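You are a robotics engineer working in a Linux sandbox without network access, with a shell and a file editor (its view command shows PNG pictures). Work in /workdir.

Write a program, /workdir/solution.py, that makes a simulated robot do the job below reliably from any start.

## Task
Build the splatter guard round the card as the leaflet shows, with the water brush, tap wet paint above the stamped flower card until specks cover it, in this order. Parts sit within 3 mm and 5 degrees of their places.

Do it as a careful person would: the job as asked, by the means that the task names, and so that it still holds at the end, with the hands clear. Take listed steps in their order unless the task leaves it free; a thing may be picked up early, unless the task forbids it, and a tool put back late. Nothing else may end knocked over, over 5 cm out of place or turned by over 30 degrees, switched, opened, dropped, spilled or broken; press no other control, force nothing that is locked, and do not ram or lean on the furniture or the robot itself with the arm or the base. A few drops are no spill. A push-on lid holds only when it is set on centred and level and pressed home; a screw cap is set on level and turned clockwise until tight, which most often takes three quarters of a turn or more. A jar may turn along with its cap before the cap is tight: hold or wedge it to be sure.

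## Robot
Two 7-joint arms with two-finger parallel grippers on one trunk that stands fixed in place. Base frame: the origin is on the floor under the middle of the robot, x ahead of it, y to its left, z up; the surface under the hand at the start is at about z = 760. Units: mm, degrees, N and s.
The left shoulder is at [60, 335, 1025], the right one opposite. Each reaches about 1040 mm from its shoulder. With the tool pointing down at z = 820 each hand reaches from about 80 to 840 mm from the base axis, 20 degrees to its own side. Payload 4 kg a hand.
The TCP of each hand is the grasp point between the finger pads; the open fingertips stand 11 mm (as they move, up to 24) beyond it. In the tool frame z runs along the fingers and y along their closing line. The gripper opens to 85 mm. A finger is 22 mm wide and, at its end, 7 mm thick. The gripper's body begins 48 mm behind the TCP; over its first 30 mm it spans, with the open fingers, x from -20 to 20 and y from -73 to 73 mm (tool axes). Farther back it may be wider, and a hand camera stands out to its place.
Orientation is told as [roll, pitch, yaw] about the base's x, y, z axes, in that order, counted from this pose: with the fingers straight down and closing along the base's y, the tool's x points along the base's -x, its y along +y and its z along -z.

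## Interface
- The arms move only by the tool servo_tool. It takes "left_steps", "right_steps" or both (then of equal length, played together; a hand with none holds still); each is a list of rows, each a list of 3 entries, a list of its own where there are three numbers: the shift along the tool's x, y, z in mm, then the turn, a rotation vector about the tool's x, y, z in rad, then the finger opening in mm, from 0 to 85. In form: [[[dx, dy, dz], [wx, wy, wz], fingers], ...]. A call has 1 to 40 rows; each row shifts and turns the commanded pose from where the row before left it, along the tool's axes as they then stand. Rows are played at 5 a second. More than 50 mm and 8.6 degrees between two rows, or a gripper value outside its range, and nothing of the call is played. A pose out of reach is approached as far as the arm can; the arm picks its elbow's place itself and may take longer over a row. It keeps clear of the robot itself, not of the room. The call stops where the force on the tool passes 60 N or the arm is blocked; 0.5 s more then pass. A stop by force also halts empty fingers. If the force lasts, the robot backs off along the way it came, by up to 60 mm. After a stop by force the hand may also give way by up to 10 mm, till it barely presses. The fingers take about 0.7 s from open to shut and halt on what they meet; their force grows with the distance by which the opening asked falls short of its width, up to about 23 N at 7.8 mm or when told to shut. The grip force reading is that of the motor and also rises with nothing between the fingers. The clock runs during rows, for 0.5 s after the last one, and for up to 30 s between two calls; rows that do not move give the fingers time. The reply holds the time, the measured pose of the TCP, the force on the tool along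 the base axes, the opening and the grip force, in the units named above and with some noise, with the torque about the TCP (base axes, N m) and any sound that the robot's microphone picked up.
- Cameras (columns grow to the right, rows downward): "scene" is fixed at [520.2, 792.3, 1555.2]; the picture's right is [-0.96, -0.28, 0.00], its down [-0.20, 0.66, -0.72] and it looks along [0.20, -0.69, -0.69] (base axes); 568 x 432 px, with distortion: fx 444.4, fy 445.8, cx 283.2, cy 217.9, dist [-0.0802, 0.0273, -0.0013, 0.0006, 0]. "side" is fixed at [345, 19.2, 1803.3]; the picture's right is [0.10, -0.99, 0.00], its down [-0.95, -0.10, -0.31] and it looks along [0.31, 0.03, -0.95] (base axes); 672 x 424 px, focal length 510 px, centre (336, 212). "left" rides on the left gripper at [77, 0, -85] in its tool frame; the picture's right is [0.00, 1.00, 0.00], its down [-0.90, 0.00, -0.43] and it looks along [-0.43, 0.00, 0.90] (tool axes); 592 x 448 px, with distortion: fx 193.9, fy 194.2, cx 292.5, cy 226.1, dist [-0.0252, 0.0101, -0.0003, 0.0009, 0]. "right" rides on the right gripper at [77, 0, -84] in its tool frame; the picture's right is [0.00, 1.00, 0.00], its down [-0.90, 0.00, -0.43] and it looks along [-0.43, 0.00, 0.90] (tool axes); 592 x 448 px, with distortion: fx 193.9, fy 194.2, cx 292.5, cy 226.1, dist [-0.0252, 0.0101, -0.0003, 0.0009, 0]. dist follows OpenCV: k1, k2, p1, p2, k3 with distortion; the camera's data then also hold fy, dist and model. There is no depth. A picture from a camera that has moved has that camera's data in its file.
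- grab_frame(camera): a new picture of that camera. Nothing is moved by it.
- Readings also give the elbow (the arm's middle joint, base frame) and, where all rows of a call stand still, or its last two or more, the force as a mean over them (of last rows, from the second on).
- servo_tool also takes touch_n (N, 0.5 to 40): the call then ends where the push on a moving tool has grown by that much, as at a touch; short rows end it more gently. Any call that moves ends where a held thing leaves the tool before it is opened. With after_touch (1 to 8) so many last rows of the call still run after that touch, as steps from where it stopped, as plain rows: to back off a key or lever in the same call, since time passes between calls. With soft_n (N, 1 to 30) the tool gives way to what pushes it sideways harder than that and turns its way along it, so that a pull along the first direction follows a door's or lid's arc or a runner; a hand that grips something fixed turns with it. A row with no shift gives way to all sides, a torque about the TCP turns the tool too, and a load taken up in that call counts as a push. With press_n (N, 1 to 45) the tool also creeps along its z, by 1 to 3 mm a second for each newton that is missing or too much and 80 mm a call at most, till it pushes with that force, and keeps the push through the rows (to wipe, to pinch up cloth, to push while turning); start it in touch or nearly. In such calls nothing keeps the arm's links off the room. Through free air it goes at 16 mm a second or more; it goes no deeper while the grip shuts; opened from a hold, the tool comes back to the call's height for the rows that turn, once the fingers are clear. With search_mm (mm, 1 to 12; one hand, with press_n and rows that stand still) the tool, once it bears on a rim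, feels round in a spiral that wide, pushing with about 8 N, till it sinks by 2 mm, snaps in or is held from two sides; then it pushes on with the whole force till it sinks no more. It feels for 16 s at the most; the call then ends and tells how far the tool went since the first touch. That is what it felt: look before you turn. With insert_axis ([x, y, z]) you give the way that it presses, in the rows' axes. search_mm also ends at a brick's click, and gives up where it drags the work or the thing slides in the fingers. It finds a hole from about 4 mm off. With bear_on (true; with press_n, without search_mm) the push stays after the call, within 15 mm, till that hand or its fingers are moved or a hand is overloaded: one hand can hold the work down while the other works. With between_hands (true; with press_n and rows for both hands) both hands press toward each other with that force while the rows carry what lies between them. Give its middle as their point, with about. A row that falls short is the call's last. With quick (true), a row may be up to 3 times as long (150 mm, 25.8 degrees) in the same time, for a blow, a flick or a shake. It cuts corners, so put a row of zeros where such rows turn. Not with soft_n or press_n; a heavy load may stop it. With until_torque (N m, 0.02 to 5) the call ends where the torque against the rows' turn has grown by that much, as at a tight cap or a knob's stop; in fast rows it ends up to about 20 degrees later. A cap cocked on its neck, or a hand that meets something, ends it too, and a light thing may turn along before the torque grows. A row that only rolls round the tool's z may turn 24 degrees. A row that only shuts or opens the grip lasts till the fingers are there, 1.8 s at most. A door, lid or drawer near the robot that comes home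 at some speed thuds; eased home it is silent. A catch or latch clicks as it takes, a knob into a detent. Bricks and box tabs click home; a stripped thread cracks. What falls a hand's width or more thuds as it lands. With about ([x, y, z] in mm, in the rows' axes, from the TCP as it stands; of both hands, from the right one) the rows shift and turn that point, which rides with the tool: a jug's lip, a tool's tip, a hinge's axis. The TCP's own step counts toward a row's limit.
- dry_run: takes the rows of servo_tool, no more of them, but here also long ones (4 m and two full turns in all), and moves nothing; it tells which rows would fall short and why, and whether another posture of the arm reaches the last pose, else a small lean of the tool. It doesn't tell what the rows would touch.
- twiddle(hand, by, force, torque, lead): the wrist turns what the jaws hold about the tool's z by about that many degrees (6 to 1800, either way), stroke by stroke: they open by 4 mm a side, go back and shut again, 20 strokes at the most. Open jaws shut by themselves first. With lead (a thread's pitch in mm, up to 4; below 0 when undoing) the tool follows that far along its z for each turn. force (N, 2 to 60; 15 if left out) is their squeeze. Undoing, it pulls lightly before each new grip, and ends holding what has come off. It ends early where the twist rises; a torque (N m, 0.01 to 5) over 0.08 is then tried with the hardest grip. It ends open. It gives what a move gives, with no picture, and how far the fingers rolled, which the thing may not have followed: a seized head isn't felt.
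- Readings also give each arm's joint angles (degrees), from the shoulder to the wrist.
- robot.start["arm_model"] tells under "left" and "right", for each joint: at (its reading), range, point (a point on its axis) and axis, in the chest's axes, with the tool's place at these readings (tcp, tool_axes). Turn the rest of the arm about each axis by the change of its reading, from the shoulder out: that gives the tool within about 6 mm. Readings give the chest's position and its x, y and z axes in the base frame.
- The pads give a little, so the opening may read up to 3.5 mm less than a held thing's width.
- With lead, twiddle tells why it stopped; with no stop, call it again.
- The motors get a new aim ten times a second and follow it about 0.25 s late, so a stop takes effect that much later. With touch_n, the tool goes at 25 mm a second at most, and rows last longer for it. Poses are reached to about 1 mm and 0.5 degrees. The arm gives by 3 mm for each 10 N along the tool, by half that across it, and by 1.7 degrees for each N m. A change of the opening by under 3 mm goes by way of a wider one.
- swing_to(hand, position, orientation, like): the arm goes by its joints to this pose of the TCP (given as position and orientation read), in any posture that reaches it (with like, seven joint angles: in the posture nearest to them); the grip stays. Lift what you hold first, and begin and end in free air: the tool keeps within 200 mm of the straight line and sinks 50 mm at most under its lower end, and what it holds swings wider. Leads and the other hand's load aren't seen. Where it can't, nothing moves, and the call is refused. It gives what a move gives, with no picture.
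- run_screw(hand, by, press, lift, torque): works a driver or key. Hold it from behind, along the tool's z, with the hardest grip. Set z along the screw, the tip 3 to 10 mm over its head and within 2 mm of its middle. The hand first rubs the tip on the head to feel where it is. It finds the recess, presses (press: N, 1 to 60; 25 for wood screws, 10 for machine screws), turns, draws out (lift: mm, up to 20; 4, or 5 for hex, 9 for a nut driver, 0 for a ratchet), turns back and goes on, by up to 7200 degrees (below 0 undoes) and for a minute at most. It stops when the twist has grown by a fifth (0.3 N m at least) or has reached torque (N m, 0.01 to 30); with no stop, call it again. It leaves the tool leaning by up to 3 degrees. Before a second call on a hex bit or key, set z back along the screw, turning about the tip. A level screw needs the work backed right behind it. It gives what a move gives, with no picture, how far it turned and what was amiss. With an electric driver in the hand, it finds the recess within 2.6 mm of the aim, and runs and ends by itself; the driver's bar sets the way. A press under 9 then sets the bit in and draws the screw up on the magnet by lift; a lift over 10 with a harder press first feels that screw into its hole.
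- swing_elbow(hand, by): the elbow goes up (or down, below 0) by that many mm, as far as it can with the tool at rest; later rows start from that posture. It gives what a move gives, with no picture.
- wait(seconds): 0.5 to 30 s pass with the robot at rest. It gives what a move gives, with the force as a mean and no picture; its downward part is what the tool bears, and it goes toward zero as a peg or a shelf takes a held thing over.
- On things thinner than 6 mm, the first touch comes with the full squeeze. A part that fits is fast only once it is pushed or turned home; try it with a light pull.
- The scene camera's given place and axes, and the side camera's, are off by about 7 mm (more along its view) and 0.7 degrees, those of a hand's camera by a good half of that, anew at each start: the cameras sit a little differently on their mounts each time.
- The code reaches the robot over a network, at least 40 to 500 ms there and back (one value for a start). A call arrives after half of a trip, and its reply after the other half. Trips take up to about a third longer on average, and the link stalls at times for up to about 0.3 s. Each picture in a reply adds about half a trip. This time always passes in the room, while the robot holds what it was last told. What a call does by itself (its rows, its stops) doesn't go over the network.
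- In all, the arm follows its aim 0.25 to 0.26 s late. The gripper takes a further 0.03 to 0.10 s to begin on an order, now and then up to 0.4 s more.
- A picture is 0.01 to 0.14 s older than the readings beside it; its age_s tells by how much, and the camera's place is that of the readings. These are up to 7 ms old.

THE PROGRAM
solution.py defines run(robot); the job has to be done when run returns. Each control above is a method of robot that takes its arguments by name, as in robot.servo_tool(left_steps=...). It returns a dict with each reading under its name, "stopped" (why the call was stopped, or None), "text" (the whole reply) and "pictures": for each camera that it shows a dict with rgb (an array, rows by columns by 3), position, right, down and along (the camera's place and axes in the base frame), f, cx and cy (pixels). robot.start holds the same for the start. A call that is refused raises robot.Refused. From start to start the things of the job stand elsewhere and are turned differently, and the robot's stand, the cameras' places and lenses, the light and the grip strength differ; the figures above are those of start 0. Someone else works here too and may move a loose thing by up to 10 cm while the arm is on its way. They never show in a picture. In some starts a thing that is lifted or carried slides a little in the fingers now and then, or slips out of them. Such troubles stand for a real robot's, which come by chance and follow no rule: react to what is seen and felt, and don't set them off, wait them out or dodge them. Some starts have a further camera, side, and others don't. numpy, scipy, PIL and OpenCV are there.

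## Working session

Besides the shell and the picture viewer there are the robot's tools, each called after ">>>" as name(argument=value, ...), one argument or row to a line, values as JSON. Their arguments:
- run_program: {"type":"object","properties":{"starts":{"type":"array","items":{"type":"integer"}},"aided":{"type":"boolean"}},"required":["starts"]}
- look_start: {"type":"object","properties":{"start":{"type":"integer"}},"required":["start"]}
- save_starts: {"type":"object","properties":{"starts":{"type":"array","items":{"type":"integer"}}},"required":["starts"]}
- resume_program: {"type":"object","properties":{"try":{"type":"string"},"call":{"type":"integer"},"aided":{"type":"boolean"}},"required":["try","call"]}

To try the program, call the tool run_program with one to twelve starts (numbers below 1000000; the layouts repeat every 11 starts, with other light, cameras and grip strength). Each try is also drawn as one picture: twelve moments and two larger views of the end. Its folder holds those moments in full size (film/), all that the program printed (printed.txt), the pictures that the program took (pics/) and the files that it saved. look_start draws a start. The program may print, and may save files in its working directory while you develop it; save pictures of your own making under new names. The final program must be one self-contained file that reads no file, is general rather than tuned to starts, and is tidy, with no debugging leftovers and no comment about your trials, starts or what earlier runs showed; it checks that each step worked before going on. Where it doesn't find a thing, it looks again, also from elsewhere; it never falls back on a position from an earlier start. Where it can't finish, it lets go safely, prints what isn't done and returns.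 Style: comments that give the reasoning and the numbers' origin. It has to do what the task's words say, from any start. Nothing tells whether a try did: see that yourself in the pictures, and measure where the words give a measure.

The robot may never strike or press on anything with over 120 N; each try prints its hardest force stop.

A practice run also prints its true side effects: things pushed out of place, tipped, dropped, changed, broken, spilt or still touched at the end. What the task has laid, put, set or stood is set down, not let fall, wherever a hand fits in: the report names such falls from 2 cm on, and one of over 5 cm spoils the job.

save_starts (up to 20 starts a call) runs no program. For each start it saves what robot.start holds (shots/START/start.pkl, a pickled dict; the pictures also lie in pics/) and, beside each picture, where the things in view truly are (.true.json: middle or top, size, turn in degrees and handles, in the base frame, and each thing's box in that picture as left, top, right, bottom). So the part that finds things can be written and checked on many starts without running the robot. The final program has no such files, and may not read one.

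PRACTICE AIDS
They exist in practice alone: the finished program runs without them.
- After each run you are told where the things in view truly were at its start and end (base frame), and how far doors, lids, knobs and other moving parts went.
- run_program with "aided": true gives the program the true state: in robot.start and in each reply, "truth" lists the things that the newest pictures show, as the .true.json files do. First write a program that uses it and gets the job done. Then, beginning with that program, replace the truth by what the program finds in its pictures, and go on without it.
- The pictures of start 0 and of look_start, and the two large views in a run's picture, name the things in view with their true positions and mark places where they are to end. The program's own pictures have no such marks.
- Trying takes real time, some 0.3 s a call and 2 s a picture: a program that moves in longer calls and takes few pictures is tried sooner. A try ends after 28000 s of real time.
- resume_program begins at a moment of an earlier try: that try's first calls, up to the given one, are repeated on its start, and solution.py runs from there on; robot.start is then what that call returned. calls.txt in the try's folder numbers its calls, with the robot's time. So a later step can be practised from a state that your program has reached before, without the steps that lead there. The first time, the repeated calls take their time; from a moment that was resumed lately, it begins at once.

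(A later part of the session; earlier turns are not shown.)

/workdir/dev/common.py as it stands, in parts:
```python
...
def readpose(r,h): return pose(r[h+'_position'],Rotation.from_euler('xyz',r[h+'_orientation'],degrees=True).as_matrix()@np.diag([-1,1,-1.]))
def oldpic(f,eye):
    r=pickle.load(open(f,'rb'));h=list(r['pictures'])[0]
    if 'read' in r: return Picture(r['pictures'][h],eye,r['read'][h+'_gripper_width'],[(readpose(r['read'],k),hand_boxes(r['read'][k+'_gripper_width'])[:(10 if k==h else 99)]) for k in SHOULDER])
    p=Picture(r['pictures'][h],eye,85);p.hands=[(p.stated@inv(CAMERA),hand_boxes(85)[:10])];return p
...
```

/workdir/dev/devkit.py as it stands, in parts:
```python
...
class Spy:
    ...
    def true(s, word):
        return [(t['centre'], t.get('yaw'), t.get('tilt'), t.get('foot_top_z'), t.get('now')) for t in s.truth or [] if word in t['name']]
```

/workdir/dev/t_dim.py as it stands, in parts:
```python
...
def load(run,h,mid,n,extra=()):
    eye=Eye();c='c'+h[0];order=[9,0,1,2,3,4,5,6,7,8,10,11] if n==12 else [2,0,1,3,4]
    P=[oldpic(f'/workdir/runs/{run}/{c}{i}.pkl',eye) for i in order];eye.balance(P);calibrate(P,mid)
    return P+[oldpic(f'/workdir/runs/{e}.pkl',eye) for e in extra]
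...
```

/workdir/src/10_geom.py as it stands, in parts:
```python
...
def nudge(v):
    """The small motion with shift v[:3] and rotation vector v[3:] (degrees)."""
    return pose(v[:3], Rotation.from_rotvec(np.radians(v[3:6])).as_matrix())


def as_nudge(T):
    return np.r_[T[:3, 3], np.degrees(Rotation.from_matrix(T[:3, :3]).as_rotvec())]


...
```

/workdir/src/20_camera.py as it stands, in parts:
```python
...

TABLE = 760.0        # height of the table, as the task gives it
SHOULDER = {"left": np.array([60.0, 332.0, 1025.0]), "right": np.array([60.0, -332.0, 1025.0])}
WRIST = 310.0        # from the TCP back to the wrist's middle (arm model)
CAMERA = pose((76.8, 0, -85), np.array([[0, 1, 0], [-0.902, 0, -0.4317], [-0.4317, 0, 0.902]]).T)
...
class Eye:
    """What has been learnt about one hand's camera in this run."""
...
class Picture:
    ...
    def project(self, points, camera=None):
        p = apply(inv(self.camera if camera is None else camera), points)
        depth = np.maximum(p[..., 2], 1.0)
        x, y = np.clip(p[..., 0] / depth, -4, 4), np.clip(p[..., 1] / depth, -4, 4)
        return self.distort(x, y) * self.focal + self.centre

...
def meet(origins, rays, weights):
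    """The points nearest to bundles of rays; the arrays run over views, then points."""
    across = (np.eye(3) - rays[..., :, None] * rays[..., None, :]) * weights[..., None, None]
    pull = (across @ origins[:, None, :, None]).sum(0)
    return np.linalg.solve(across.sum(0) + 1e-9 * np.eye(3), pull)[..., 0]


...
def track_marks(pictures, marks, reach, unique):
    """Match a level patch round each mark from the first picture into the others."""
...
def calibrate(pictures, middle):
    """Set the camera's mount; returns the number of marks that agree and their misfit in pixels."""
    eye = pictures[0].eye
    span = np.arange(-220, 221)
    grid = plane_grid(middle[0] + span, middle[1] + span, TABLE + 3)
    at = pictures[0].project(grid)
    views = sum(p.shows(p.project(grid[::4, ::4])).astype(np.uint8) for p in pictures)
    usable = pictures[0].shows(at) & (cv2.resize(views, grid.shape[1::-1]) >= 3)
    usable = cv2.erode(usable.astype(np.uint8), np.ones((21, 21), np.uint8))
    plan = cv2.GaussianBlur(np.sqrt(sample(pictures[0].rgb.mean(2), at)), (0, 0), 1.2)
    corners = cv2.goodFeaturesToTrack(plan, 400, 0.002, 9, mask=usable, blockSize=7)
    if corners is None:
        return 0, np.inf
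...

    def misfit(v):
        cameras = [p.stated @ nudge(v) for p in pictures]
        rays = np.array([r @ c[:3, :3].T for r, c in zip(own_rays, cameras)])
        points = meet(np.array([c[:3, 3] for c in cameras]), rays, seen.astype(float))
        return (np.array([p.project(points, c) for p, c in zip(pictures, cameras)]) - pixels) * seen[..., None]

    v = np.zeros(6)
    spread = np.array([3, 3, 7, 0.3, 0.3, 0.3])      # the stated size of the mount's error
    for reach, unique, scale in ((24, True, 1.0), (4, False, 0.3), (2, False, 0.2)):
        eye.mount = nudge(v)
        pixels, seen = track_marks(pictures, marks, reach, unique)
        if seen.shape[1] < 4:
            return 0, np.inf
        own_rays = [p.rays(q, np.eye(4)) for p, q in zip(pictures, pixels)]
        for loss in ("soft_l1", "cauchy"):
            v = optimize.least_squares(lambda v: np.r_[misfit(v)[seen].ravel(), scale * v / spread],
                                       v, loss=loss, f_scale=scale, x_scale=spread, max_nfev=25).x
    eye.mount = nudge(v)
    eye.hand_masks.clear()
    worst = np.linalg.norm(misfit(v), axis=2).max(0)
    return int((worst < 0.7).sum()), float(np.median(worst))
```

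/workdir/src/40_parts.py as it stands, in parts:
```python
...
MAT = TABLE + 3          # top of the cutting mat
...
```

```bash
cd /workdir; cat src/30_shape.py src/40_parts.py
```

```text
# ---------------------------------------------------------------- shapes and their fit to pictures

PLAIN, OUTLINE, DARK = range(3)     # an edge shows anyhow; only as an outline; as the lip of a dark gap


class Shape:
    """A thing as solid boxes (for clearance and hiding) and points along its edges (for fitting)."""

    def __init__(self, name, colour, spacing):
        self.name, self.colour, self.spacing = name, colour, spacing
        self.boxes = np.zeros((0, 2, 3))
        self.cores = np.zeros((0, 2, 3))        # boxes that lie wholly inside it
        self.edges = np.zeros((0, 13))          # point, direction, normals of the two faces, kind

    def skin(self):
        return skin(self.boxes)

    def line(self, a, b, face, other, kind=PLAIN):
        """For a DARK edge, `face` is the lit face and `other` looks into the gap."""
        a, b = np.array(a, float), np.array(b, float)
        n = max(2, int(np.linalg.norm(b - a) / self.spacing + 0.43))
        rows = [np.r_[a + f * (b - a), unit(b - a), face, other, kind] for f in (np.arange(n) + 0.7) / (n + 0.4)]
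        self.edges = np.vstack([self.edges, rows])
        return self

    def solid(self, low, high, inset=(0.05, 0.05, 0.05)):
        low, high = np.minimum(low, high), np.maximum(low, high)
        self.boxes = np.concatenate([self.boxes, [[low, high]]])
        self.cores = np.concatenate([self.cores, [[low + inset, high - inset]]])
        return self

    def prism(self, corners, z0, z1, axes=np.eye(3), kind=PLAIN):
        """The edges of a counter-clockwise polygon drawn out along the third of `axes`."""
        u, v, w = np.array(axes, float)
        ring = [x * u + y * v for x, y in corners]
        normals = [unit(np.cross(b - a, np.cross(u, v))) for a, b in zip(ring, ring[1:] + ring[:1])]
        for i, (a, b) in enumerate(zip(ring, ring[1:] + ring[:1])):
            self.line(a + z1 * w, b + z1 * w, w, normals[i], kind)
            self.line(a + z0 * w, b + z0 * w, -w, normals[i], kind)
            if np.cross(normals[i - 1], normals[i]) @ np.cross(u, v) > 0 and z1 - z0 > 2:
                self.line(a + z0 * w, a + z1 * w, normals[i - 1], normals[i], kind)
        return self

    def block(self, low, high):
        (x0, y0, z0), (x1, y1, z1) = low, high
        return self.solid(low, high).prism([(x0, y0), (x1, y0), (x1, y1), (x0, y1)], z0, z1)

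    def rim(self, centre, axis, radius, hole=False, n=12):
        axis = np.array(axis, float)
        u = np.roll(axis, 1)
        for a in np.arange(n) * 2 * np.pi / n:
            out = np.cos(a) * u + np.sin(a) * np.cross(axis, u)
            row = np.r_[centre + radius * out, np.cross(axis, out), axis, -out if hole else out, DARK if hole else PLAIN]
            self.edges = np.vstack([self.edges, row])
        return self

    def barrel(self, axis, start, end, radius, end_radius=None):
        """A round part on one of the shape's own axes."""
        end_radius = radius if end_radius is None else end_radius
        u, v = np.roll(axis, 1), np.roll(axis, 2)
        for a in np.arange(16) * np.pi / 8:
            left, out, right = (np.cos(b) * u + np.sin(b) * v for b in (a - np.pi / 16, a, a + np.pi / 16))
            self.line(start * axis + radius * out, end * axis + end_radius * out, left, right, OUTLINE)
        wide = max(radius, end_radius)
        inset = (wide - 0.68 * min(radius, end_radius)) * (u + v) + 0.05
        return self.solid(start * axis - wide * (u + v), end * axis + wide * (u + v), inset)

    def square_hole(self, x, y, z, half):
        for u in (X, Y, -X, -Y):
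            middle, along = np.array([x, y, z]) + half * u, half * np.cross(Z, u)
            self.line(middle - along, middle, Z, -u, DARK).line(middle, middle + along, Z, -u, DARK)
        return self


def skin(boxes, spacing=6.0):
    """Points all over the faces of some boxes."""
    points = []
    for low, high in boxes:
        lines = [np.linspace(a, b, int(np.ceil((b - a) / spacing)) + 1) for a, b in zip(low, high)]
        for k in range(3):
            face = [line[[0, -1]] if i == k else line for i, line in enumerate(lines)]
            points.append(np.stack(np.meshgrid(*face), -1).reshape(-1, 3))
    return np.unique(np.vstack(points).round(1), axis=0)


def edges_in_view(shape, T, picture, others=()):
    """The rows of shape.edges that the picture can show, and which of them are outline."""
    e = shape.edges
    origin = apply(inv(T), picture.place)
    toward = unit(origin - e[:, :3])
    first, second = (toward * e[:, 6:9]).sum(1), (toward * e[:, 9:12]).sum(1)
    outline = (first > 0) != (second > 0)
    # A crease beside a face seen almost edge-on melts into the outline next to it.
    crease = np.minimum(first, second) > 0.12
    keep = np.choose(e[:, 12].astype(int), [outline | crease, outline, first > 0.25])
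    keep[keep] = ~ray_hits(origin, e[keep, :3], shape.cores, 0.3)
    points = apply(T, e[:, :3])
    at = picture.project(points)
    keep &= (at > 3).all(1) & (at < np.array(picture.rgb.shape[1::-1]) - 4).all(1)
    for U, boxes in [*picture.hands, *others]:
        back = inv(U)
        keep[keep] = ~ray_hits(apply(back, picture.place), apply(back, points[keep]), boxes, 1.0)
    return e[keep], outline[keep] & (e[keep, 12] != DARK)


def find_edges(shape, T, picture, edges, outline, reach):
    """Search across each edge point, `reach` mm either way.

    Gives the offset found (pixels), its weight, and how the offset changes
    as the point moves (pixels per mm).
    """
    points = apply(T, edges[:, :3])
    at = picture.project(points)
    rates = np.stack([picture.project(points + d) - at for d in (X, Y, Z)], -1)
    dark = edges[:, 12] == DARK
    outward = (edges[:, 9:12] + edges[:, 6:9] * ~dark[:, None]) @ T[:3, :3].T
    along = np.einsum("nij,nj->ni", rates, edges[:, 3:6] @ T[:3, :3].T)
    across = unit(along)[:, ::-1] * [1, -1]
    across *= np.where(np.einsum("ni,nij,nj->n", across, rates, outward) < 0, -1, 1)[:, None]
    rate = np.einsum("ni,nij->nj", across, rates)
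    scale = np.linalg.norm(rate, axis=1)
    wide = np.maximum(reach * scale, 1.5)
    limit = np.ceil(min(wide.max(), 25)) + 2
    steps = np.arange(-limit, limit + 0.1, 0.5)
    line = at[:, None] + steps[:, None] * across[:, None]
    profile = sum(sample(picture.map("channels"), line + k * unit(along)[:, None], cv2.INTER_CUBIC) for k in (-1.2, 0, 1.2)) / 3
    slope = (profile[:, 2:] - profile[:, :-2]) / (profile[..., 0].mean(1)[:, None, None] + 25)
    strength = np.where(dark[:, None], np.maximum(-slope[..., 0], 0), np.linalg.norm(slope, axis=2))
    own = sample(picture.map(shape.colour), line)
    before, here, after = strength[:, 2:-4], strength[:, 3:-3], strength[:, 4:-2]
    inner, outer, steps = own[:, :-8], own[:, 8:], steps[4:-4]
    # An edge counts by its contrast, up to a point, and only with the thing's colour on its inner side.
    worth = ramp(here, 0.012, 0.05) * (0.6 + 0.4 * ramp(here, 0.05, 0.25)) * (here >= before) * (here > after) * inner
    choice = worth * (1 + outline[:, None] * (inner - outer)) * np.exp(-0.8 * (steps / wide[:, None]) ** 2)
    n, best = np.arange(len(at)), (choice * (np.abs(steps) <= wide[:, None])).argmax(1)
    a, b, c = before[n, best], here[n, best], after[n, best]
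    offset = steps[best] + np.clip(0.25 * (c - a) / np.maximum(2 * b - a - c, 1e-9), -0.5, 0.5)
    crowding = np.minimum(np.linalg.norm(along, axis=1) * shape.spacing / 2.5, 1)
    return offset, worth[n, best] * (np.abs(offset) <= wide + 0.5), rate, crowding


def fit(shape, T, pictures, freedom, reaches=(5, 3, 1.5, 1), others=(), axes=None):
    """Move the shape from T onto its edges in the pictures.

    `freedom` holds how far T may be off: along three axes (mm) and about them
    (degrees); the base's axes unless others are given. Returns the pose and the
    share of the edge points in view that lie on an edge.
    """
    axes = np.eye(3) if axes is None else axes
    freedom = np.asarray(freedom, float)
    start, v = T, np.zeros(6)
    for reach in reaches:
        found = []
        for picture in pictures:
            edges, outline = edges_in_view(shape, T, picture, others)
            if len(edges) > 5:
                offset, worth, rate, crowding = find_edges(shape, T, picture, edges, outline, reach)
                lever = np.radians(np.cross(edges[:, :3] @ T[:3, :3].T, rate))
                found.append(np.column_stack([offset, worth, crowding, rate @ axes, lever @ axes]))
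        if not found:
            return start, 0.0
        found = np.vstack(found)
        offset, worth, crowding, J = found[:, 0], found[:, 1], found[:, 2], found[:, 3:] * freedom
        wide = np.maximum(reach * np.linalg.norm(found[:, 3:6], axis=1), 1.5)
        step = np.zeros(6)
        for tight in (1.0, 0.6, 0.4, 0.3, 0.3):
            weight = 2 * worth * crowding / (1 + ((offset - J @ step) / (tight * wide)) ** 2) ** 2
            step = np.linalg.solve(J.T @ (J * weight[:, None]) + np.eye(6), J.T @ (weight * offset) - v)
        v += step
        move = nudge(np.r_[axes @ (v * freedom)[:3], axes @ (v * freedom)[3:]])
        T = pose(start[:3, 3] + move[:3, 3], move[:3, :3] @ start[:3, :3])
    on_edge = ramp(worth, 0.05, 0.4) * ramp(np.abs(offset - J @ step), 1.3, 0.7)
    return T, float(on_edge @ crowding / max(crowding.sum(), 12))


# ---------------------------------------------------------------- the things, as measured

MAT = TABLE + 3          # top of the cutting mat
BOARD_TOP = TABLE + 9
SPAN = 80.0              # from the rail's middle to each post


def post_shape():
    """28 square and 60 tall, a 3.6 groove down each side, a square tenon below, a pin on top."""
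    s, half, lip = Shape("post", "wood", 4), 14, 1.8
    for u, v in ((X, Y), (Y, -X), (-X, -Y), (-Y, X)):
        s.solid(lip * (u + v) - 30 * Z, half * (u + v) + 29.4 * Z)
        s.line(half * (u + v) - 30 * Z, half * (u + v) + 28 * Z, u, v)
        for a, b in ((u, v), (v, u)):
            s.line(half * a + lip * b - 30 * Z, half * a + lip * b + 28 * Z, a, -b, DARK)
            for z, up, out, gap in ((-30, -Z, half, lip), (29.6, Z, 13.7, 2.2)):      # the top edges are chamfered
                s.line(out * a + gap * b + z * Z, out * (a + b) + z * Z, up, a)
                s.line(6 * a + gap * b + z * Z, half * a + gap * b + z * Z, up, -b, DARK)
    return s.solid((-5, -5, -30), (5, 5, 30)).block((-4.9, -4.9, -40), (4.9, 4.9, -30)).barrel(Z, 30, 39, 4).barrel(Z, 39, 43, 4, 3)


def board_shape():
    """The parts board: two post holders, slotted blocks for three panels, two cradles for the rod."""
    s = Shape("board", "wood", 7).block((-115, -115, -9), (115, 115, 0))
    for side in (1, -1):
        s.block((70 * side - 16, -34, 0), (70 * side + 16, -2, 12)).rim([70 * side, -18, 12], Z, 5.4, hole=True)
        s.solid((60 * side - 4, -111, 0), (60 * side + 4, -90, 18), (1, 1, 5))
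        for y in (100, 62, 24):
            s.solid((45 * side - 10, y - 9, 0), (45 * side + 10, y + 9, 14))
    return s


def long_panel_shape():
    """208 by 73; at +x a tongue that passes over the rail, near -x the notch for the rod."""
    outline = [(-104, -36.5), (96, -36.5), (96, -21.5), (104, -21.5), (104, 36.5),
               (-68, 36.5), (-68, 22.5), (-82, 22.5), (-82, 36.5), (-104, 36.5)]
    s = Shape("long panel", "any", 5).prism(outline, -1.5, 1.5, (X, Z, Y))
    return s.solid((-104, -1.5, -36.5), (96, 1.5, 22.5)).solid((-68, -1.5, -21.5), (104, 1.5, 36.5)).solid((-104, -1.5, 22), (-82, 1.5, 36.5))


# The rail's frame is the guard's: on its top face, x away from the card, y along it.
RAIL = Shape("rail", "teal", 5).block((-14, -97, -14), (14, 97, 0)).square_hole(0, SPAN, 0, 5.1).square_hole(0, -SPAN, 0, 5.1)
POST = post_shape()
SHORT = Shape("short panel", "any", 4).block((-74.5, -1.5, -29.5), (74.5, 1.5, 29.5))
LONG = long_panel_shape()
BRACE = Shape("brace", "wood", 5).block((-97, -12, -5), (97, 12, 5))
for end, face in itertools.product((SPAN, -SPAN), (Z, -Z)):
    BRACE.rim(end * X + 5 * face, face, 4.25, hole=True)
ROD = Shape("rod", "any", 5).barrel(X, -92, 92, 5).barrel(X, 92, 104, 9).barrel(X, -104, -92, 9)
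for end in (X, -X):
    ROD.rim(103.5 * end, end, 8.5).rim(92 * end, -end, 8.5)
BRUSH = Shape("brush", "any", 4).barrel(X, -52, 62, 6.5).barrel(X, 62, 80, 6.5, 5).barrel(X, 80, 95, 5, 2).rim(-52 * X, -X, 5.5)
BOARD = board_shape()
CARD = Shape("card", "any", 6).block((-108, -44.5, -0.4), (108, 44.5, 0))
PALETTE = Shape("palette", "any", 5).block((-85.5, -40.5, -16), (85.5, 40.5, 0))
JAR = Shape("jar", "any", 5).rim([0, 0, 82], Z, 29.6, n=36).solid((-35, -20, 0), (35, 20, 82)).solid((-20, -35, 0), (20, 35, 82)).solid((-29, -29, 0), (29, 29, 82))
# The leaflet stands just behind the rail and leans back by 17 degrees.
LEAFLET = Shape("leaflet", "any", 5).solid((0, -135, 0), (1, 295, 292))
BEHIND_RAIL = shift(23, 0, -14) @ turn(Y, 17)

# Where the leaflet has the parts, in the rail's frame.
PLACES = {
    "left post": shift(0, SPAN, 30),
    "right post": shift(0, -SPAN, 30),
    "back": level(0, 0, 29.5, 90),
    "left side": shift(-110.3, SPAN, 22.5),
    "right side": shift(-110.3, -SPAN, 22.5),
    "top": level(0, 0, 65, 90),
    "bar": level(-185.3, 0, 50, 90),
}
```

```bash
cd /workdir; cat src/50_arms.py dev/devkit.py dev/common.py dev/mont.py; cat solution.py | tail -60
```

```text
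# ---------------------------------------------------------------- moving the arms

HOLD = None                 # in a list of waypoints: a row that stands still
REST = [HOLD, HOLD]         # lets the arm come to rest, so that its reading fits the next picture
OTHER = {"left": "right", "right": "left"}
UPPER_ARM, FOREARM = 421.0, 314.0       # from the arm model


def middle_twist(hand, T):
    """The twist that has the last joint mid-range: the forearm's heading, elbow a little outward."""
    return heading(T[:3, 3] - WRIST * T[:3, 2] - SHOULDER[hand]) + (-20 if hand == "left" else 20)


def strain(hand, T):
    """How awkward a tool pose is for the arm: about 0 if easy, over 1 near a joint's end."""
    wrist = T[:3, 3] - WRIST * T[:3, 2] - SHOULDER[hand]
    d = np.linalg.norm(wrist)
    if not 270 < d < 728 or wrist[0] < 60:
        return 100.0
    along = (UPPER_ARM ** 2 - FOREARM ** 2 + d ** 2) / (2 * d)
    w = wrist / d
    up = unit(Z - w * w[2])
    swing = np.radians([-50, -25, 0, 25, 50])[:, None]
    elbow = along * w + np.sqrt(UPPER_ARM ** 2 - along ** 2) * (np.cos(swing) * up + np.sin(swing) * np.cross(w, up))
    bend = np.degrees(np.arccos(np.clip(unit(wrist - elbow) @ T[:3, 2], -1, 1))).min()     # joint 6 ends at 117
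    twist = abs(wrap(lean_and_twist(T)[1] - middle_twist(hand, T)))                           # joint 7 at 175
    ends = np.array([(d - 620) / 95, (400 - d) / 105, (bend - 70) / 40, (twist - 50) / 105])
    return float(np.maximum(ends, 0).max() ** 3)


class Arms:
    """Turns lists of waypoints into servo rows. A waypoint is a pose, a finger opening or HOLD."""

    def __init__(self, robot):
        self.robot, self.last = robot, robot.start
        self.eyes = {hand: Eye() for hand in OTHER}
        self.aim = {hand: self.measured(hand) for hand in OTHER}
        self.order = {hand: min(85.0, self.opening(hand)) for hand in OTHER}
        self.twist = {hand: self.unwound(hand, self.aim[hand]) for hand in OTHER}

    def measured(self, hand):
        axes = Rotation.from_euler("xyz", self.last[hand + "_orientation"], degrees=True).as_matrix()
        return pose(self.last[hand + "_position"], axes @ np.diag([-1.0, 1.0, -1.0]))

    def opening(self, hand):
        return max(float(self.last[hand + "_gripper_width"]), 0.0)

    def force(self, hand):
        return np.array(self.last[hand + "_force"], float)

    @staticmethod
    def unwound(hand, T):
        middle = middle_twist(hand, T)
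        return middle + wrap(lean_and_twist(T)[1] - middle)

    def rows(self, hand, way, step=45.0, swing=8.0):
        """Rows of at most `step` mm and `swing` degrees, and the aim, twist and opening they end with."""
        T, twist, opening, rows = self.aim[hand], self.twist[hand], self.order[hand], []
        for goal in way:
            if np.ndim(goal) == 0:
                opening = opening if goal is HOLD else float(goal)
                rows.append([[0, 0, 0], [0, 0, 0], opening])
                continue
            (lean, now), (new_lean, new) = lean_and_twist(T), lean_and_twist(goal)
            now = twist + wrap(now - twist)
            twist = now + wrap(new - now) if abs(wrap(new - now)) < 12 else self.unwound(hand, goal)
            n = int(np.ceil(max(apart(T, goal)[0] / step, np.hypot(np.linalg.norm(new_lean - lean), twist - now) / swing, 1)))
            while True:
                between = [leaning(T[:3, 3] + f * (goal - T)[:3, 3], lean + f * (new_lean - lean), now + f * (twist - now))
                           for f in np.arange(n + 1) / n]
                steps = np.array([as_nudge(inv(a) @ b) for a, b in zip(between, between[1:])])
                if np.linalg.norm(steps[:, 3:], axis=1).max() <= swing + 0.3:
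                    break
                n += 1
            rows += [[s[:3].tolist(), np.radians(s[3:]).tolist(), opening] for s in steps]
            T = goal
        return rows, T, twist, opening

    def reaches(self, hand, way):
        """Ask the robot whether it can follow the waypoints."""
        rows = self.rows(hand, [w for w in way if np.ndim(w)], 150, 25)[0][:40]
        try:
            return "fall short" not in self.robot.dry_run(**{hand + "_steps": rows})["text"]
        except self.robot.Refused:
            return True

    def go_both(self, ways, step=45.0, swing=8.0, **options):
        """Play the hands' waypoints together; returns why they were stopped, or None."""
        plans = {}
        for hand, way in ways.items():
            plans[hand], self.aim[hand], self.twist[hand], self.order[hand] = self.rows(hand, way, step, swing)
        count = max(map(len, plans.values()))
        for hand, rows in plans.items():
            rows += [[[0, 0, 0], [0, 0, 0], self.order[hand]]] * (count - len(rows))
        for first in range(0, count, 40):
            self.last = self.robot.servo_tool(**{h + "_steps": rows[first:first + 40] for h, rows in plans.items()}, **options)
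            if self.last["stopped"]:
                break
        if self.last["stopped"] or "press_n" in options or "soft_n" in options or "out of reach" in self.last["text"]:
            for hand in plans:
                self.resync(hand)
        return self.last["stopped"]

    def go(self, hand, *way, **options):
        return self.go_both({hand: way}, **options)

    def resync(self, hand):
        """Count the next steps from where the tool is, not from where it was sent."""
        self.aim[hand] = self.measured(hand)
        twist = self.twist[hand] + wrap(lean_and_twist(self.aim[hand])[1] - self.twist[hand])
        self.twist[hand] = twist if abs(twist - self.twist[hand]) < 20 else self.unwound(hand, self.aim[hand])
        return self.aim[hand]

    def step(self, hand, by, *after, **options):
        return self.go(hand, shift(*by) @ self.aim[hand], *after, **options)

    def touch(self, hand, by, newtons, speed=6.0):
        """Move until something pushes back; a stop comes 0.25 s late, so the speed sets the overshoot."""
        return self.step(hand, by, step=speed / 5, touch_n=newtons) is not None

    def look(self, hand):
        data = self.robot.grab_frame(camera=hand)["pictures"][hand]
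        hands = [(self.measured(h), hand_boxes(self.opening(h))[:10 if h == hand else None]) for h in OTHER]
        return Picture(data, self.eyes[hand], self.opening(hand), hands, self.measured(hand) @ CAMERA)


def viewing(target, distance, tilt=0.0, toward=0.0, twist=0.0):
    """The tool pose with this lean and twist whose camera looks at the target from that far."""
    T = tool((0, 0, 0), tilt, toward, twist)
    return shift(*(target - apply(T @ CAMERA, [0, 0, distance]))) @ T


def gap(T, boxes, points):
    """The least distance from the points to boxes that stand at pose T; below 0 where one is inside."""
    local = apply(inv(T), points)
    local = local[((local > boxes[:, 0].min(0) - 40) & (local < boxes[:, 1].max(0) + 40)).all(1)].astype(np.float32)
    least = 40.0
    for low, high in boxes.astype(np.float32):
        out = np.maximum(low - local, local - high)
        out = out[(out[:, 0] < least) & (out[:, 1] < least) & (out[:, 2] < least)]
        if len(out):
            least = min(least, (np.linalg.norm(np.maximum(out, 0), axis=1) + np.minimum(out.max(1), 0)).min())
    return float(least)


def lowest(T, boxes):
    return float((T[2, 3] + np.minimum(boxes[:, 0] * T[2, :3], boxes[:, 1] * T[2, :3]).sum(1)).min())


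# ==== development only ====
import pickle, time, os
np.set_printoptions(precision=2, suppress=True, linewidth=200)
_LOG = open('log.txt', 'w', buffering=1)
def log(*a):
    print(*[np.round(x, 2) if isinstance(x, float) else x for x in a], file=_LOG)
def brief(T):
    return f"{np.round(T[:3,3],1)} rpy{np.round(Rotation.from_matrix(T[:3,:3]).as_euler('xyz',degrees=True),1)}"
class Spy:
    """logs calls, keeps pictures and the newest truth"""
    def __init__(s, robot):
        s.r, s.start, s.Refused, s.n, s.truth = robot, robot.start, robot.Refused, 0, robot.start.get('truth')
        s.read = robot.start; s.c0 = time.process_time()
    def __getattr__(s, name):
        def call(**kw):
            cpu = time.process_time() - s.c0
            r = getattr(s.r, name)(**kw); s.n += 1
            s.truth = r.get('truth', s.truth)
            if 't' in r:
                s.read = r
                hs = [h for h in OTHER if h + '_steps' in kw or kw.get('hand') == h] or ['left']
                extra = {k: v for k, v in r.items() if not k.startswith(('left_', 'right_', 'chest', 'left joints', 'right joints')) and k not in ('text', 't', 'truth', 'pictures') and v}
                log(f"#{s.n} t{r['t']}", name if name != 'servo_tool' else '', *[f"{h[0].upper()}{len(kw.get(h+'_steps',[]))} {r[h+'_position']} F{r[h+'_force']} w{r[h+'_gripper_width']}" + (f" q{np.round(r[h+'_joint angles']).astype(int).tolist()}" if len(kw.get(h+'_steps',[]))>7 and 'touch_n' not in kw else '') for h in hs], {k: (np.round(v,2).tolist()) for k, v in kw.items() if 'steps' not in k and k!='hand'} or '', extra or '', f'cpu{cpu:.1f}' if cpu > 1 else '')
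            elif name == 'grab_frame':
                pickle.dump(dict(r, read={k: v for k, v in s.read.items() if k not in ('pictures', 'truth')}), open(f'p{s.n:03d}.pkl', 'wb'))
                log(f"#{s.n} pic {kw['camera']}", f'cpu{cpu:.1f}' if cpu > 1 else '')
            elif 'fall short' in r['text']: log(f'#{s.n}', r['text'])
            s.c0 = time.process_time()
            return r
        return call
    def true(s, word):
        return [(t['centre'], t.get('yaw'), t.get('tilt'), t.get('foot_top_z'), t.get('now')) for t in s.truth or [] if word in t['name']]
import pickle,time,sys,glob,os
sys.path.insert(0,'/workdir/dev')
from mont import mont
for _f in sorted(glob.glob('/workdir/src/[1-8]*.py')): exec(compile(open(_f).read(),_f,'exec'))
np.set_printoptions(precision=2,suppress=True,linewidth=170)
def readpose(r,h): return pose(r[h+'_position'],Rotation.from_euler('xyz',r[h+'_orientation'],degrees=True).as_matrix()@np.diag([-1,1,-1.]))
def oldpic(f,eye):
    r=pickle.load(open(f,'rb'));h=list(r['pictures'])[0]
    if 'read' in r: return Picture(r['pictures'][h],eye,r['read'][h+'_gripper_width'],[(readpose(r['read'],k),hand_boxes(r['read'][k+'_gripper_width'])[:(10 if k==h else 99)]) for k in SHOULDER])
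    p=Picture(r['pictures'][h],eye,85);p.hands=[(p.stated@inv(CAMERA),hand_boxes(85)[:10])];return p
def draw(p,items,size=360,others=(),pad=12,centre=None,half=None):
    q=np.vstack([p.project(apply(T,s.edges[:,:3])) for s,T in items])
    q=np.clip(q,0,[591,447]);c=(q.min(0)+q.max(0))/2;r=(q.max(0)-q.min(0)).max()/2+pad
    if centre is not None: c=p.project(np.array(centre,float));r=half
    k=size/(2*r);M=np.array([[k,0,-(c[0]-r)*k],[0,k,-(c[1]-r)*k]])
    im=cv2.warpAffine(np.clip(p.map('balanced'),0,255).astype(np.uint8)[...,::-1].copy(),M,(size,size),flags=cv2.INTER_CUBIC)
    for s,T in items:
        e,o=edges_in_view(s,T,p,others)
        for a,kind in zip(p.project(apply(T,e[:,:3]))@M[:,:2].T+M[:,2],e[:,12]): cv2.circle(im,(int(a[0]*8),int(a[1]*8)),7,(0,0,255) if kind!=2 else (0,255,0),-1,cv2.LINE_AA,3)
    return im
import sys,cv2,numpy as np
def mont(ims,cols):
    h=max(i.shape[0] for i in ims);w=max(i.shape[1] for i in ims)
    ims=[np.pad(i,((0,h-i.shape[0]),(0,w-i.shape[1]),(0,0))) for i in ims]
    while len(ims)%cols: ims.append(ims[0]*0)
    return np.vstack([np.hstack(ims[i:i+cols]) for i in range(0,len(ims),cols)])
if __name__=='__main__':
    out=sys.argv[1];cols=int(sys.argv[2]);sc=float(sys.argv[3]);rot=int(sys.argv[4])
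    ims=[cv2.imread(f) for f in sys.argv[5:]]
    if rot: ims=[i[::-1,::-1] for i in ims]
    ims=[cv2.resize(i,None,fx=sc,fy=sc,interpolation=cv2.INTER_CUBIC if sc>1 else cv2.INTER_AREA) for i in ims]
    cv2.imwrite(out,mont(ims,cols))
SHOULDER = {"left": np.array([60.0, 332.0, 1025.0]), "right": np.array([60.0, -332.0, 1025.0])}
ZERO = np.diag([-1.0, 1.0, -1.0])
CAMERA = pose([76.8, 0, -85], np.array([[0, 1, 0], [-0.902, 0, -0.4317], [-0.4317, 0, 0.902]]).T)
class Arms:
    def __init__(s, robot):
        s.robot = robot; s.last = robot.start
        s.aim = {h: s.measured(h) for h in SHOULDER}
        s.grip = {h: float(min(85,s.last[h+'_gripper_width'])) for h in SHOULDER}
        s.twist = {h: s.natural(h, s.aim[h]) for h in SHOULDER}
    def measured(s, h):
        return pose(s.last[h + "_position"], Rotation.from_euler("xyz", s.last[h + "_orientation"], degrees=True).as_matrix() @ ZERO)
    def natural(s, h, T):
        mid = heading(T[:3, 3] - 310 * T[:3, 2] - SHOULDER[h]) + (-20 if h == "left" else 20)
        return mid + wrap(lean_and_twist(T)[1] - mid)
    def rows(s, h, way, step=45, ang=8.0):
        T, tw, g = s.aim[h], s.twist[h], s.grip[h]; rows = []
        for w in way:
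            if np.ndim(w) == 0:
                if w is not None: g = float(w)
                rows.append([[0, 0, 0], [0, 0, 0], g]); continue
            l0, t0 = lean_and_twist(T); t0 = tw + wrap(t0 - tw)
            l1, t1 = lean_and_twist(w)
            t1 = t0 + wrap(t1 - t0) if abs(wrap(t1 - t0)) < 12 else s.natural(h, w)
            n = int(max(1, np.ceil(np.linalg.norm(w[:3, 3] - T[:3, 3]) / step), np.ceil(np.hypot(np.linalg.norm(l1 - l0), t1 - t0) / ang)))
            while True:
                P = [T] + [leaning(T[:3, 3] + f * (w[:3, 3] - T[:3, 3]), l0 + f * (l1 - l0), t0 + f * (t1 - t0)) for f in np.arange(1, n + 1) / n]
                D = np.array([as_nudge(inv(a) @ b) for a, b in zip(P, P[1:])])
                if np.linalg.norm(D[:, 3:], axis=1).max() <= ang + .3: break
                n += 1
            rows += [[d[:3].tolist(), np.radians(d[3:]).tolist(), g] for d in D]
            T, tw = w, t1
        return rows, T, tw, g
    def go(s, left=None, right=None, step=45, ang=8.0, **kw):
        plan = {h: s.rows(h, w, step, ang) for h, w in (("left", left), ("right", right)) if w}
        n = max(len(p[0]) for p in plan.values())
        for h, p in plan.items():
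            p[0].extend([[[0, 0, 0], [0, 0, 0], p[3]]] * (n - len(p[0])))
            s.aim[h], s.twist[h], s.grip[h] = p[1:]
        for i in range(0, n, 40):
            s.last = s.robot.servo_tool(**{h + "_steps": p[0][i:i + 40] for h, p in plan.items()}, **kw)
            if s.last["stopped"]: break
        for h in plan:
            e = apart(s.aim[h], s.measured(h))
            print('go', h, s.last['t'], n, s.last[h+'_position'], np.round(e, 1), s.last['stopped'], np.round(s.last[h + '_joint angles']).astype(int), s.last[h+'_force'], s.last[h+'_gripper_width'],s.last[h+'_finger_force'], {k:v for k,v in s.last.items() if not k.startswith(('left_','right_','chest','left joints','right joints')) and k not in('text','t','stopped','truth','pictures')})
            if s.last["stopped"] or e[0] > 6 or e[1] > 3 or 'press_n' in kw: s.aim[h] = s.measured(h)
        return s.last
    def look(s, h, name):
        r = s.robot.grab_frame(camera=h); r['read'] = {k: v for k, v in s.last.items() if k != 'pictures'}
        pickle.dump(r, open(f'{name}.pkl', 'wb')); return r
def viewing(target, dist, tilt=0, toward=0, twist=0):
    T = tool((0, 0, 0), tilt, toward, twist); C = T @ CAMERA
    return shift(*(np.array(target, float) - dist * C[:3, 2] - C[:3, 3])) @ T
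def overhead(target, dist, twist, off=0):
    return viewing(target, dist, 25.5-off, twist, twist)
def run(robot):
    a=Arms(robot); S=[None,None,None]
    rng=np.random.default_rng(1)
    for i,(tw,tilt,tow,dx,dy,z) in enumerate([(170,0,0,0,0,1000),(140,30,-90,-20,30,960),(100,30,0,-40,-30,920),(70,30,90,0,-40,980),(20,35,90,0,-60,900),(0,0,0,30,0,1000),(0,45,0,-40,0,930),(0,35,-90,0,80,950),(-50,30,-30,-20,40,880),(-90,25,0,30,-20,960),(-40,10,180,0,0,900),(0,25,0,0,0,880)]):
        a.go(left=[tool([560+dx,240+dy,z],tilt,tow,-tw)]+S,right=[tool([560+dx,-140+dy,z+20],tilt,tow,tw)]+S)
        a.look('left',f'cl{i}');a.look('right',f'cr{i}')
```

View /workdir/start0/pics/000_scene.png

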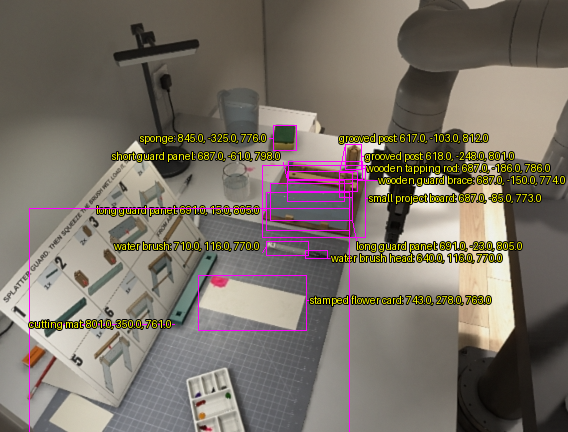

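View /workdir/start0/pics/000_side.png

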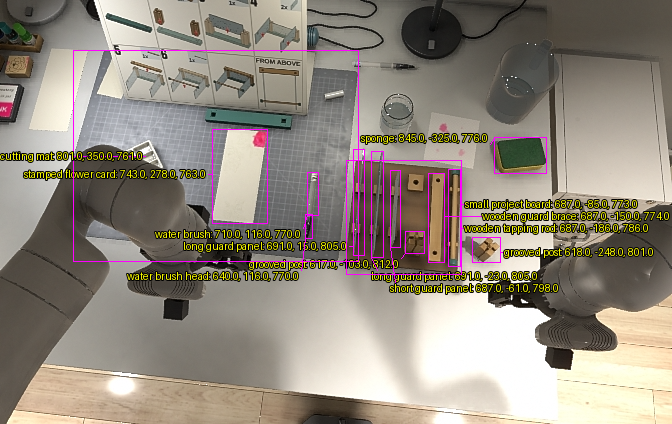

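```bash
cd /workdir; ls shots/0 shots/0/pics view; python3 -c "
import json
for t in json.load(open('shots/0/pics/000_scene.true.json'))['things'] if isinstance(json.load(open('shots/0/pics/000_scene.true.json')),dict) else json.load(open('shots/0/pics/000_scene.true.json')): print(t)
" | cut -c1-420; cat dev/truths.py
```

```text
shots/0:
pics
start.pkl

shots/0/pics:
000_left.json
000_left.png
000_left.true.json
000_right.json
000_right.png
000_right.true.json
000_scene.json
000_scene.png
000_scene.true.json
000_side.json
000_side.png
000_side.true.json

view:
a.png
all_scene.png
all_side.png
b.png
c.png
{'name': 'grooved post', 'centre': [617.0, -103.0, 812.0], 'size': [28.0, 28.0, 83.0], 'yaw': -90.0, 'tilt': 0, 'foot_top_z': [771.0, 854.0], 'box': [339, 172, 352, 197]}
{'name': 'long guard panel', 'centre': [691.0, 15.0, 805.0], 'size': [208.0, 3.0, 73.0], 'yaw': 0.0, 'tilt': 0, 'foot_top_z': [769.0, 842.0], 'box': [266, 192, 349, 230]}
{'name': 'grooved post', 'centre': [618.0, -248.0, 801.0], 'size': [28.0, 28.0, 83.0], 'yaw': -38.0, 'tilt': 0, 'foot_top_z': [760.0, 843.0], 'box': [345, 144, 361, 169]}
{'name': 'long guard panel', 'centre': [691.0, -23.0, 805.0], 'size': [208.0, 3.0, 73.0], 'yaw': 0.0, 'tilt': 0, 'foot_top_z': [769.0, 842.0], 'box': [270, 183, 352, 220]}
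{'name': 'short guard panel', 'centre': [687.0, -61.0, 798.0], 'size': [149.0, 3.0, 59.0], 'yaw': 0.0, 'tilt': 0, 'foot_top_z': [769.0, 828.0], 'box': [287, 180, 344, 201]}
{'name': 'wooden guard brace', 'centre': [687.0, -150.0, 774.0], 'size': [194.0, 24.0, 10.0], 'yaw': 0.0, 'tilt': 0, 'foot_top_z': [769.0, 779.0], 'box': [287, 171, 357, 191]}
{'name': 'wooden tapping rod', 'centre': [687.0, -186.0, 786.0], 'size': [18.0, 18.0, 208.0], 'yaw': -90.0, 'tilt': 90, 'foot_top_z': [776.0, 796.0], 'box': [288, 161, 362, 179]}
{'name': 'water brush', 'centre': [710.0, 116.0, 770.0], 'size': [13.0, 13.0, 103.0], 'yaw': 90.0, 'tilt': 90, 'foot_top_z': [762.0, 777.0], 'box': [266, 241, 308, 255]}
{'name': 'stamped flower card', 'centre': [743.0, 278.0, 763.0], 'corners': [[852.0, 235.0, 763.0], [851.0, 323.0, 763.0], [635.0, 322.0, 763.0], [636.0, 233.0, 763.0]], 'top_z': 763.0, 'own_corners': [[635.0, 322.0, 763.0], [636.0, 233.0, 763.0], [852.0, 235.0, 763.0], [851.0, 323.0, 763.0]], 'lies_open': 1.0, 'box': [198, 275, 306, 330]}
{'name': 'water brush head', 'centre': [640.0, 116.0, 770.0], 'size': [13.0, 13.0, 50.0], 'yaw': 90.0, 'tilt': 90, 'foot_top_z': [763.0, 776.0], 'box': [305, 250, 327, 258]}
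{'name': 'small project board', 'centre': [687.0, -85.0, 773.0], 'size': [230.0, 230.0, 27.0], 'yaw': -90.0, 'tilt': 0, 'foot_top_z': [760.0, 787.0], 'box': [262, 165, 365, 237]}
{'name': 'cutting mat', 'centre': [801.0, 350.0, 761.0], 'size': [610.0, 457.0, 3.0], 'yaw': -90.0, 'tilt': 0, 'foot_top_z': [760.0, 763.0], 'box': [29, 208, 349, 442]}
{'name': 'sponge', 'centre': [845.0, -325.0, 776.0], 'corners': [[884.0, -363.0, 763.0], [865.0, -275.0, 763.0], [806.0, -288.0, 763.0], [825.0, -375.0, 789.0]], 'top_z': 792.0, 'box': [273, 125, 296, 150]}
import json,glob,sys
for s in range(11):
    d={}
    for f in sorted(glob.glob(f'shots/{s}/pics/*.true.json')):
        for t in json.load(open(f))['things']:
            d[(t['name'],tuple(t['centre']))]=t
    print('---',s)
    for k,t in sorted(d.items()):
        print('  ',t['name'],t['centre'],t.get('size'),t.get('yaw'),t.get('tilt'),t.get('foot_top_z'),t.get('own_corners',''))
```

```bash
cd /workdir; cat dev/t_cal2.py | head -40; ls runs/007_start1 | head -40; ls /tmp/sets.pkl
```

```text
import pickle,time,sys
exec(open('/workdir/src/10_geom.py').read()+open('/workdir/src/20_camera.py').read())
np.set_printoptions(precision=2,suppress=True,linewidth=160)
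for run in ('007_start1','007_start10'):
  for h,c,mid in (('left','cl',[600,240]),('right','cr',[600,0])):
    eye=Eye();rs=[pickle.load(open(f'/workdir/runs/{run}/{c}{i}.pkl','rb')) for i in [9,0,1,2,3,4,5,6,7,8,10,11]]
    P=[Picture(r['pictures'][h],eye,85) for r in rs]
    Tr=[pose(r['read'][h+'_position'],Rotation.from_euler('xyz',r['read'][h+'_orientation'],degrees=True).as_matrix()@np.diag([-1,1,-1.]))@CAMERA for r in rs]
    D=np.array([as_nudge(inv(p.stated)@T) for p,T in zip(P,Tr)]);print('mean diff',D.mean(0),'sd',D.std(0));D-=D.mean(0)
    keep={}
    old=track_marks
    def track_marks(*a):
        keep['r']=old(*a);return keep['r']
    print(run,h,calibrate(P,mid),as_nudge(eye.mount));track_marks=old
    pixels,seen=keep['r'];f0=P[0].focal.copy();c0=P[0].centre.copy();d0=P[0].dist.copy()
    def mis(v):
        for p in P:p.focal=f0*(1+v[7]/100);p.centre=c0+v[8:10];p.dist=d0+np.r_[v[10]/100,0,0,0,0]
        cams=[p.stated@nudge(d*v[6])@nudge(v[:6]) for p,d in zip(P,D)]
        rays=np.array([p.rays(q,c) for p,q,c in zip(P,pixels,cams)])
        pts=meet(np.array([c[:3,3] for c in cams]),rays,seen*1.);keep['p']=pts
        return (np.array([p.project(pts,c) for p,c in zip(P,cams)])-pixels)[seen].ravel()
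    for free in ([],[6],[7],[7,8,9],[6,7,8,9,10]):
        idx=list(range(6))+free;v0=np.r_[as_nudge(eye.mount),np.zeros(5)]
        def f(x):
            v=v0.copy();v[idx]=x;return mis(v)
        r=optimize.least_squares(f,v0[idx],loss='cauchy',f_scale=.2,max_nfev=40);v=v0.copy();v[idx]=r.x
        print('  ',free,v,round(r.cost,2),'med',np.round(np.median(abs(r.fun)),3),'z',np.median(keep['p'][:,2]).round(2))
calls.txt
cl0.pkl
cl1.pkl
cl10.pkl
cl11.pkl
cl2.pkl
cl3.pkl
cl4.pkl
cl5.pkl
cl6.pkl
cl7.pkl
cl8.pkl
cl9.pkl
cr0.pkl
cr1.pkl
cr10.pkl
cr11.pkl
cr2.pkl
cr3.pkl
cr4.pkl
cr5.pkl
cr6.pkl
cr7.pkl
cr8.pkl
cr9.pkl
film
film.png
pics
printed.txt
solution.py
/tmp/sets.pkl
```

```bash
cd /workdir; python3 - <<'E'
s=open('src/20_camera.py').read()
old=s[s.index("    def misfit(v):\n        cameras"):]
new='''    def misfit(v):
        cameras = [p.stated @ nudge(v) for p in pictures]
        rays = np.array([r @ c[:3, :3].T for r, c in zip(own_rays, cameras)])
        points = meet(np.array([c[:3, 3] for c in cameras]), rays, seen.astype(float))
        return (np.array([p.project(points, c) for p, c in zip(pictures, cameras)]) - pixels) * seen[..., None], points[:, 2]

    def residuals(v):       # most marks lie on the mat, which steadies the scale
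        off, heights = misfit(v)
        return np.r_[off[seen].ravel(), 0.1 * (heights - MAT), scale * v / spread]

    v = np.zeros(6)
    spread = np.array([3, 3, 7, 0.3, 0.3, 0.3])      # the stated size of the mount's error
    for reach, unique, scale in ((24, True, 1.0), (4, False, 0.3), (2, False, 0.2)):
        eye.mount = nudge(v)
        pixels, seen = track_marks(pictures, marks, reach, unique)
        if seen.shape[1] < 4:
            return 0, np.inf
        own_rays = [p.rays(q, np.eye(4)) for p, q in zip(pictures, pixels)]
        for loss in ("soft_l1", "cauchy"):
            v = optimize.least_squares(residuals, v, loss=loss, f_scale=scale, x_scale=spread, max_nfev=25).x
    eye.mount = nudge(v)
    eye.hand_masks.clear()
    worst = np.linalg.norm(misfit(v)[0], axis=2).max(0)
    return int((worst < 0.7).sum()), float(np.median(worst))
'''
s=s.replace(old,new).replace("span, TABLE + 3)","span, MAT)").replace('TABLE = 760.0        # height of the table, as the task gives it\n','TABLE = 760.0        # height of the table, as the task gives it\nMAT = TABLE + 3      # top of the cutting mat\n')
open('src/20_camera.py','w').write(s)
s=open('src/40_parts.py').read().replace("MAT = TABLE + 3          # top of the cutting mat\n","");open('src/40_parts.py','w').write(s)
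s=open('dev/common.py').read().replace("for k in SHOULDER])","for k in SHOULDER],readpose(r['read'],h)@CAMERA)");open('dev/common.py','w').write(s)
E
cat > dev/t_cal3.py <<'E'
exec(open('/workdir/dev/common.py').read())
for run in ('007_start1','007_start10'):
  for h,c,mid in (('left','cl',[600,240]),('right','cr',[600,60])):
    for sub in ([9,0,1,2,3,4,5,6,7,8,10,11],[9,1,2,4,6,8],[9,0,2,3,4,7,8],[4,1,2,3,6,8],[5,1,2,4,8,9]):
        eye=Eye();P=[oldpic(f'/workdir/runs/{run}/{c}{i}.pkl',eye) for i in sub]
        t=time.time();r=calibrate(P,mid);print(run,h,sub,r[0],round(r[1],2),as_nudge(eye.mount),round(time.time()-t,1))
E
python3 dev/t_cal3.py
```

```text
007_start1 left [9, 0, 1, 2, 3, 4, 5, 6, 7, 8, 10, 11] 304 0.3 [ 3.57 -1.08  3.69  0.19 -0.22  0.12] 3.2
007_start1 left [9, 1, 2, 4, 6, 8] 254 0.16 [ 3.61 -1.06  3.58  0.19 -0.21  0.06] 1.6
007_start1 left [9, 0, 2, 3, 4, 7, 8] 264 0.24 [ 3.77 -1.35  3.66  0.12 -0.28  0.15] 1.7
007_start1 left [4, 1, 2, 3, 6, 8] 228 0.21 [ 3.79 -1.23  2.85  0.17 -0.26  0.17] 1.4
007_start1 left [5, 1, 2, 4, 8, 9] 277 0.19 [ 3.36 -0.78  3.38  0.23 -0.17  0.09] 1.5
007_start1 right [9, 0, 1, 2, 3, 4, 5, 6, 7, 8, 10, 11] 52 0.39 [ 2.04 -3.92  0.47  0.24  0.03 -0.08] 1.6
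007_start1 right [9, 1, 2, 4, 6, 8] 36 0.19 [ 2.24 -3.92 -0.2   0.23 -0.03 -0.  ] 0.7
007_start1 right [9, 0, 2, 3, 4, 7, 8] 42 0.21 [ 2.18 -3.75  0.4   0.26 -0.   -0.05] 0.9
007_start1 right [4, 1, 2, 3, 6, 8] 29 0.17 [ 1.96 -3.83 -1.32  0.28  0.07  0.06] 0.7
007_start1 right [5, 1, 2, 4, 8, 9] 45 0.22 [ 2.2  -3.48 -0.62  0.27 -0.04  0.04] 0.9
007_start10 left [9, 0, 1, 2, 3, 4, 5, 6, 7, 8, 10, 11] 277 0.33 [-0.52 -0.27 13.96 -0.29  0.03 -0.07] 3.0
007_start10 left [9, 1, 2, 4, 6, 8] 243 0.25 [-0.31 -0.6  14.14 -0.35 -0.01 -0.07] 1.5
007_start10 left [9, 0, 2, 3, 4, 7, 8] 248 0.29 [-0.35 -0.34 14.13 -0.3  -0.01 -0.09] 1.7
007_start10 left [4, 1, 2, 3, 6, 8] 168 0.32 [-0.55 -0.24 13.93 -0.27  0.03  0.01] 1.4
007_start10 left [5, 1, 2, 4, 8, 9] 206 0.29 [-0.63 -0.42 13.91 -0.31  0.06 -0.07] 1.5
007_start10 right [9, 0, 1, 2, 3, 4, 5, 6, 7, 8, 10, 11] 98 0.33 [-0.12 -0.72 -2.04  0.32  0.18  0.01] 2.0
007_start10 right [9, 1, 2, 4, 6, 8] 63 0.24 [-1.03 -1.38 -1.35  0.25  0.32 -0.03] 1.0
007_start10 right [9, 0, 2, 3, 4, 7, 8] 73 0.27 [-0.55 -0.76 -2.48  0.32  0.22  0.08] 1.3
007_start10 right [4, 1, 2, 3, 6, 8] 61 0.16 [-0.45 -1.08 -3.15  0.28  0.24  0.01] 1.0
007_start10 right [5, 1, 2, 4, 8, 9] 82 0.21 [-0.63 -1.45 -1.07  0.27  0.27 -0.01] 1.2
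```

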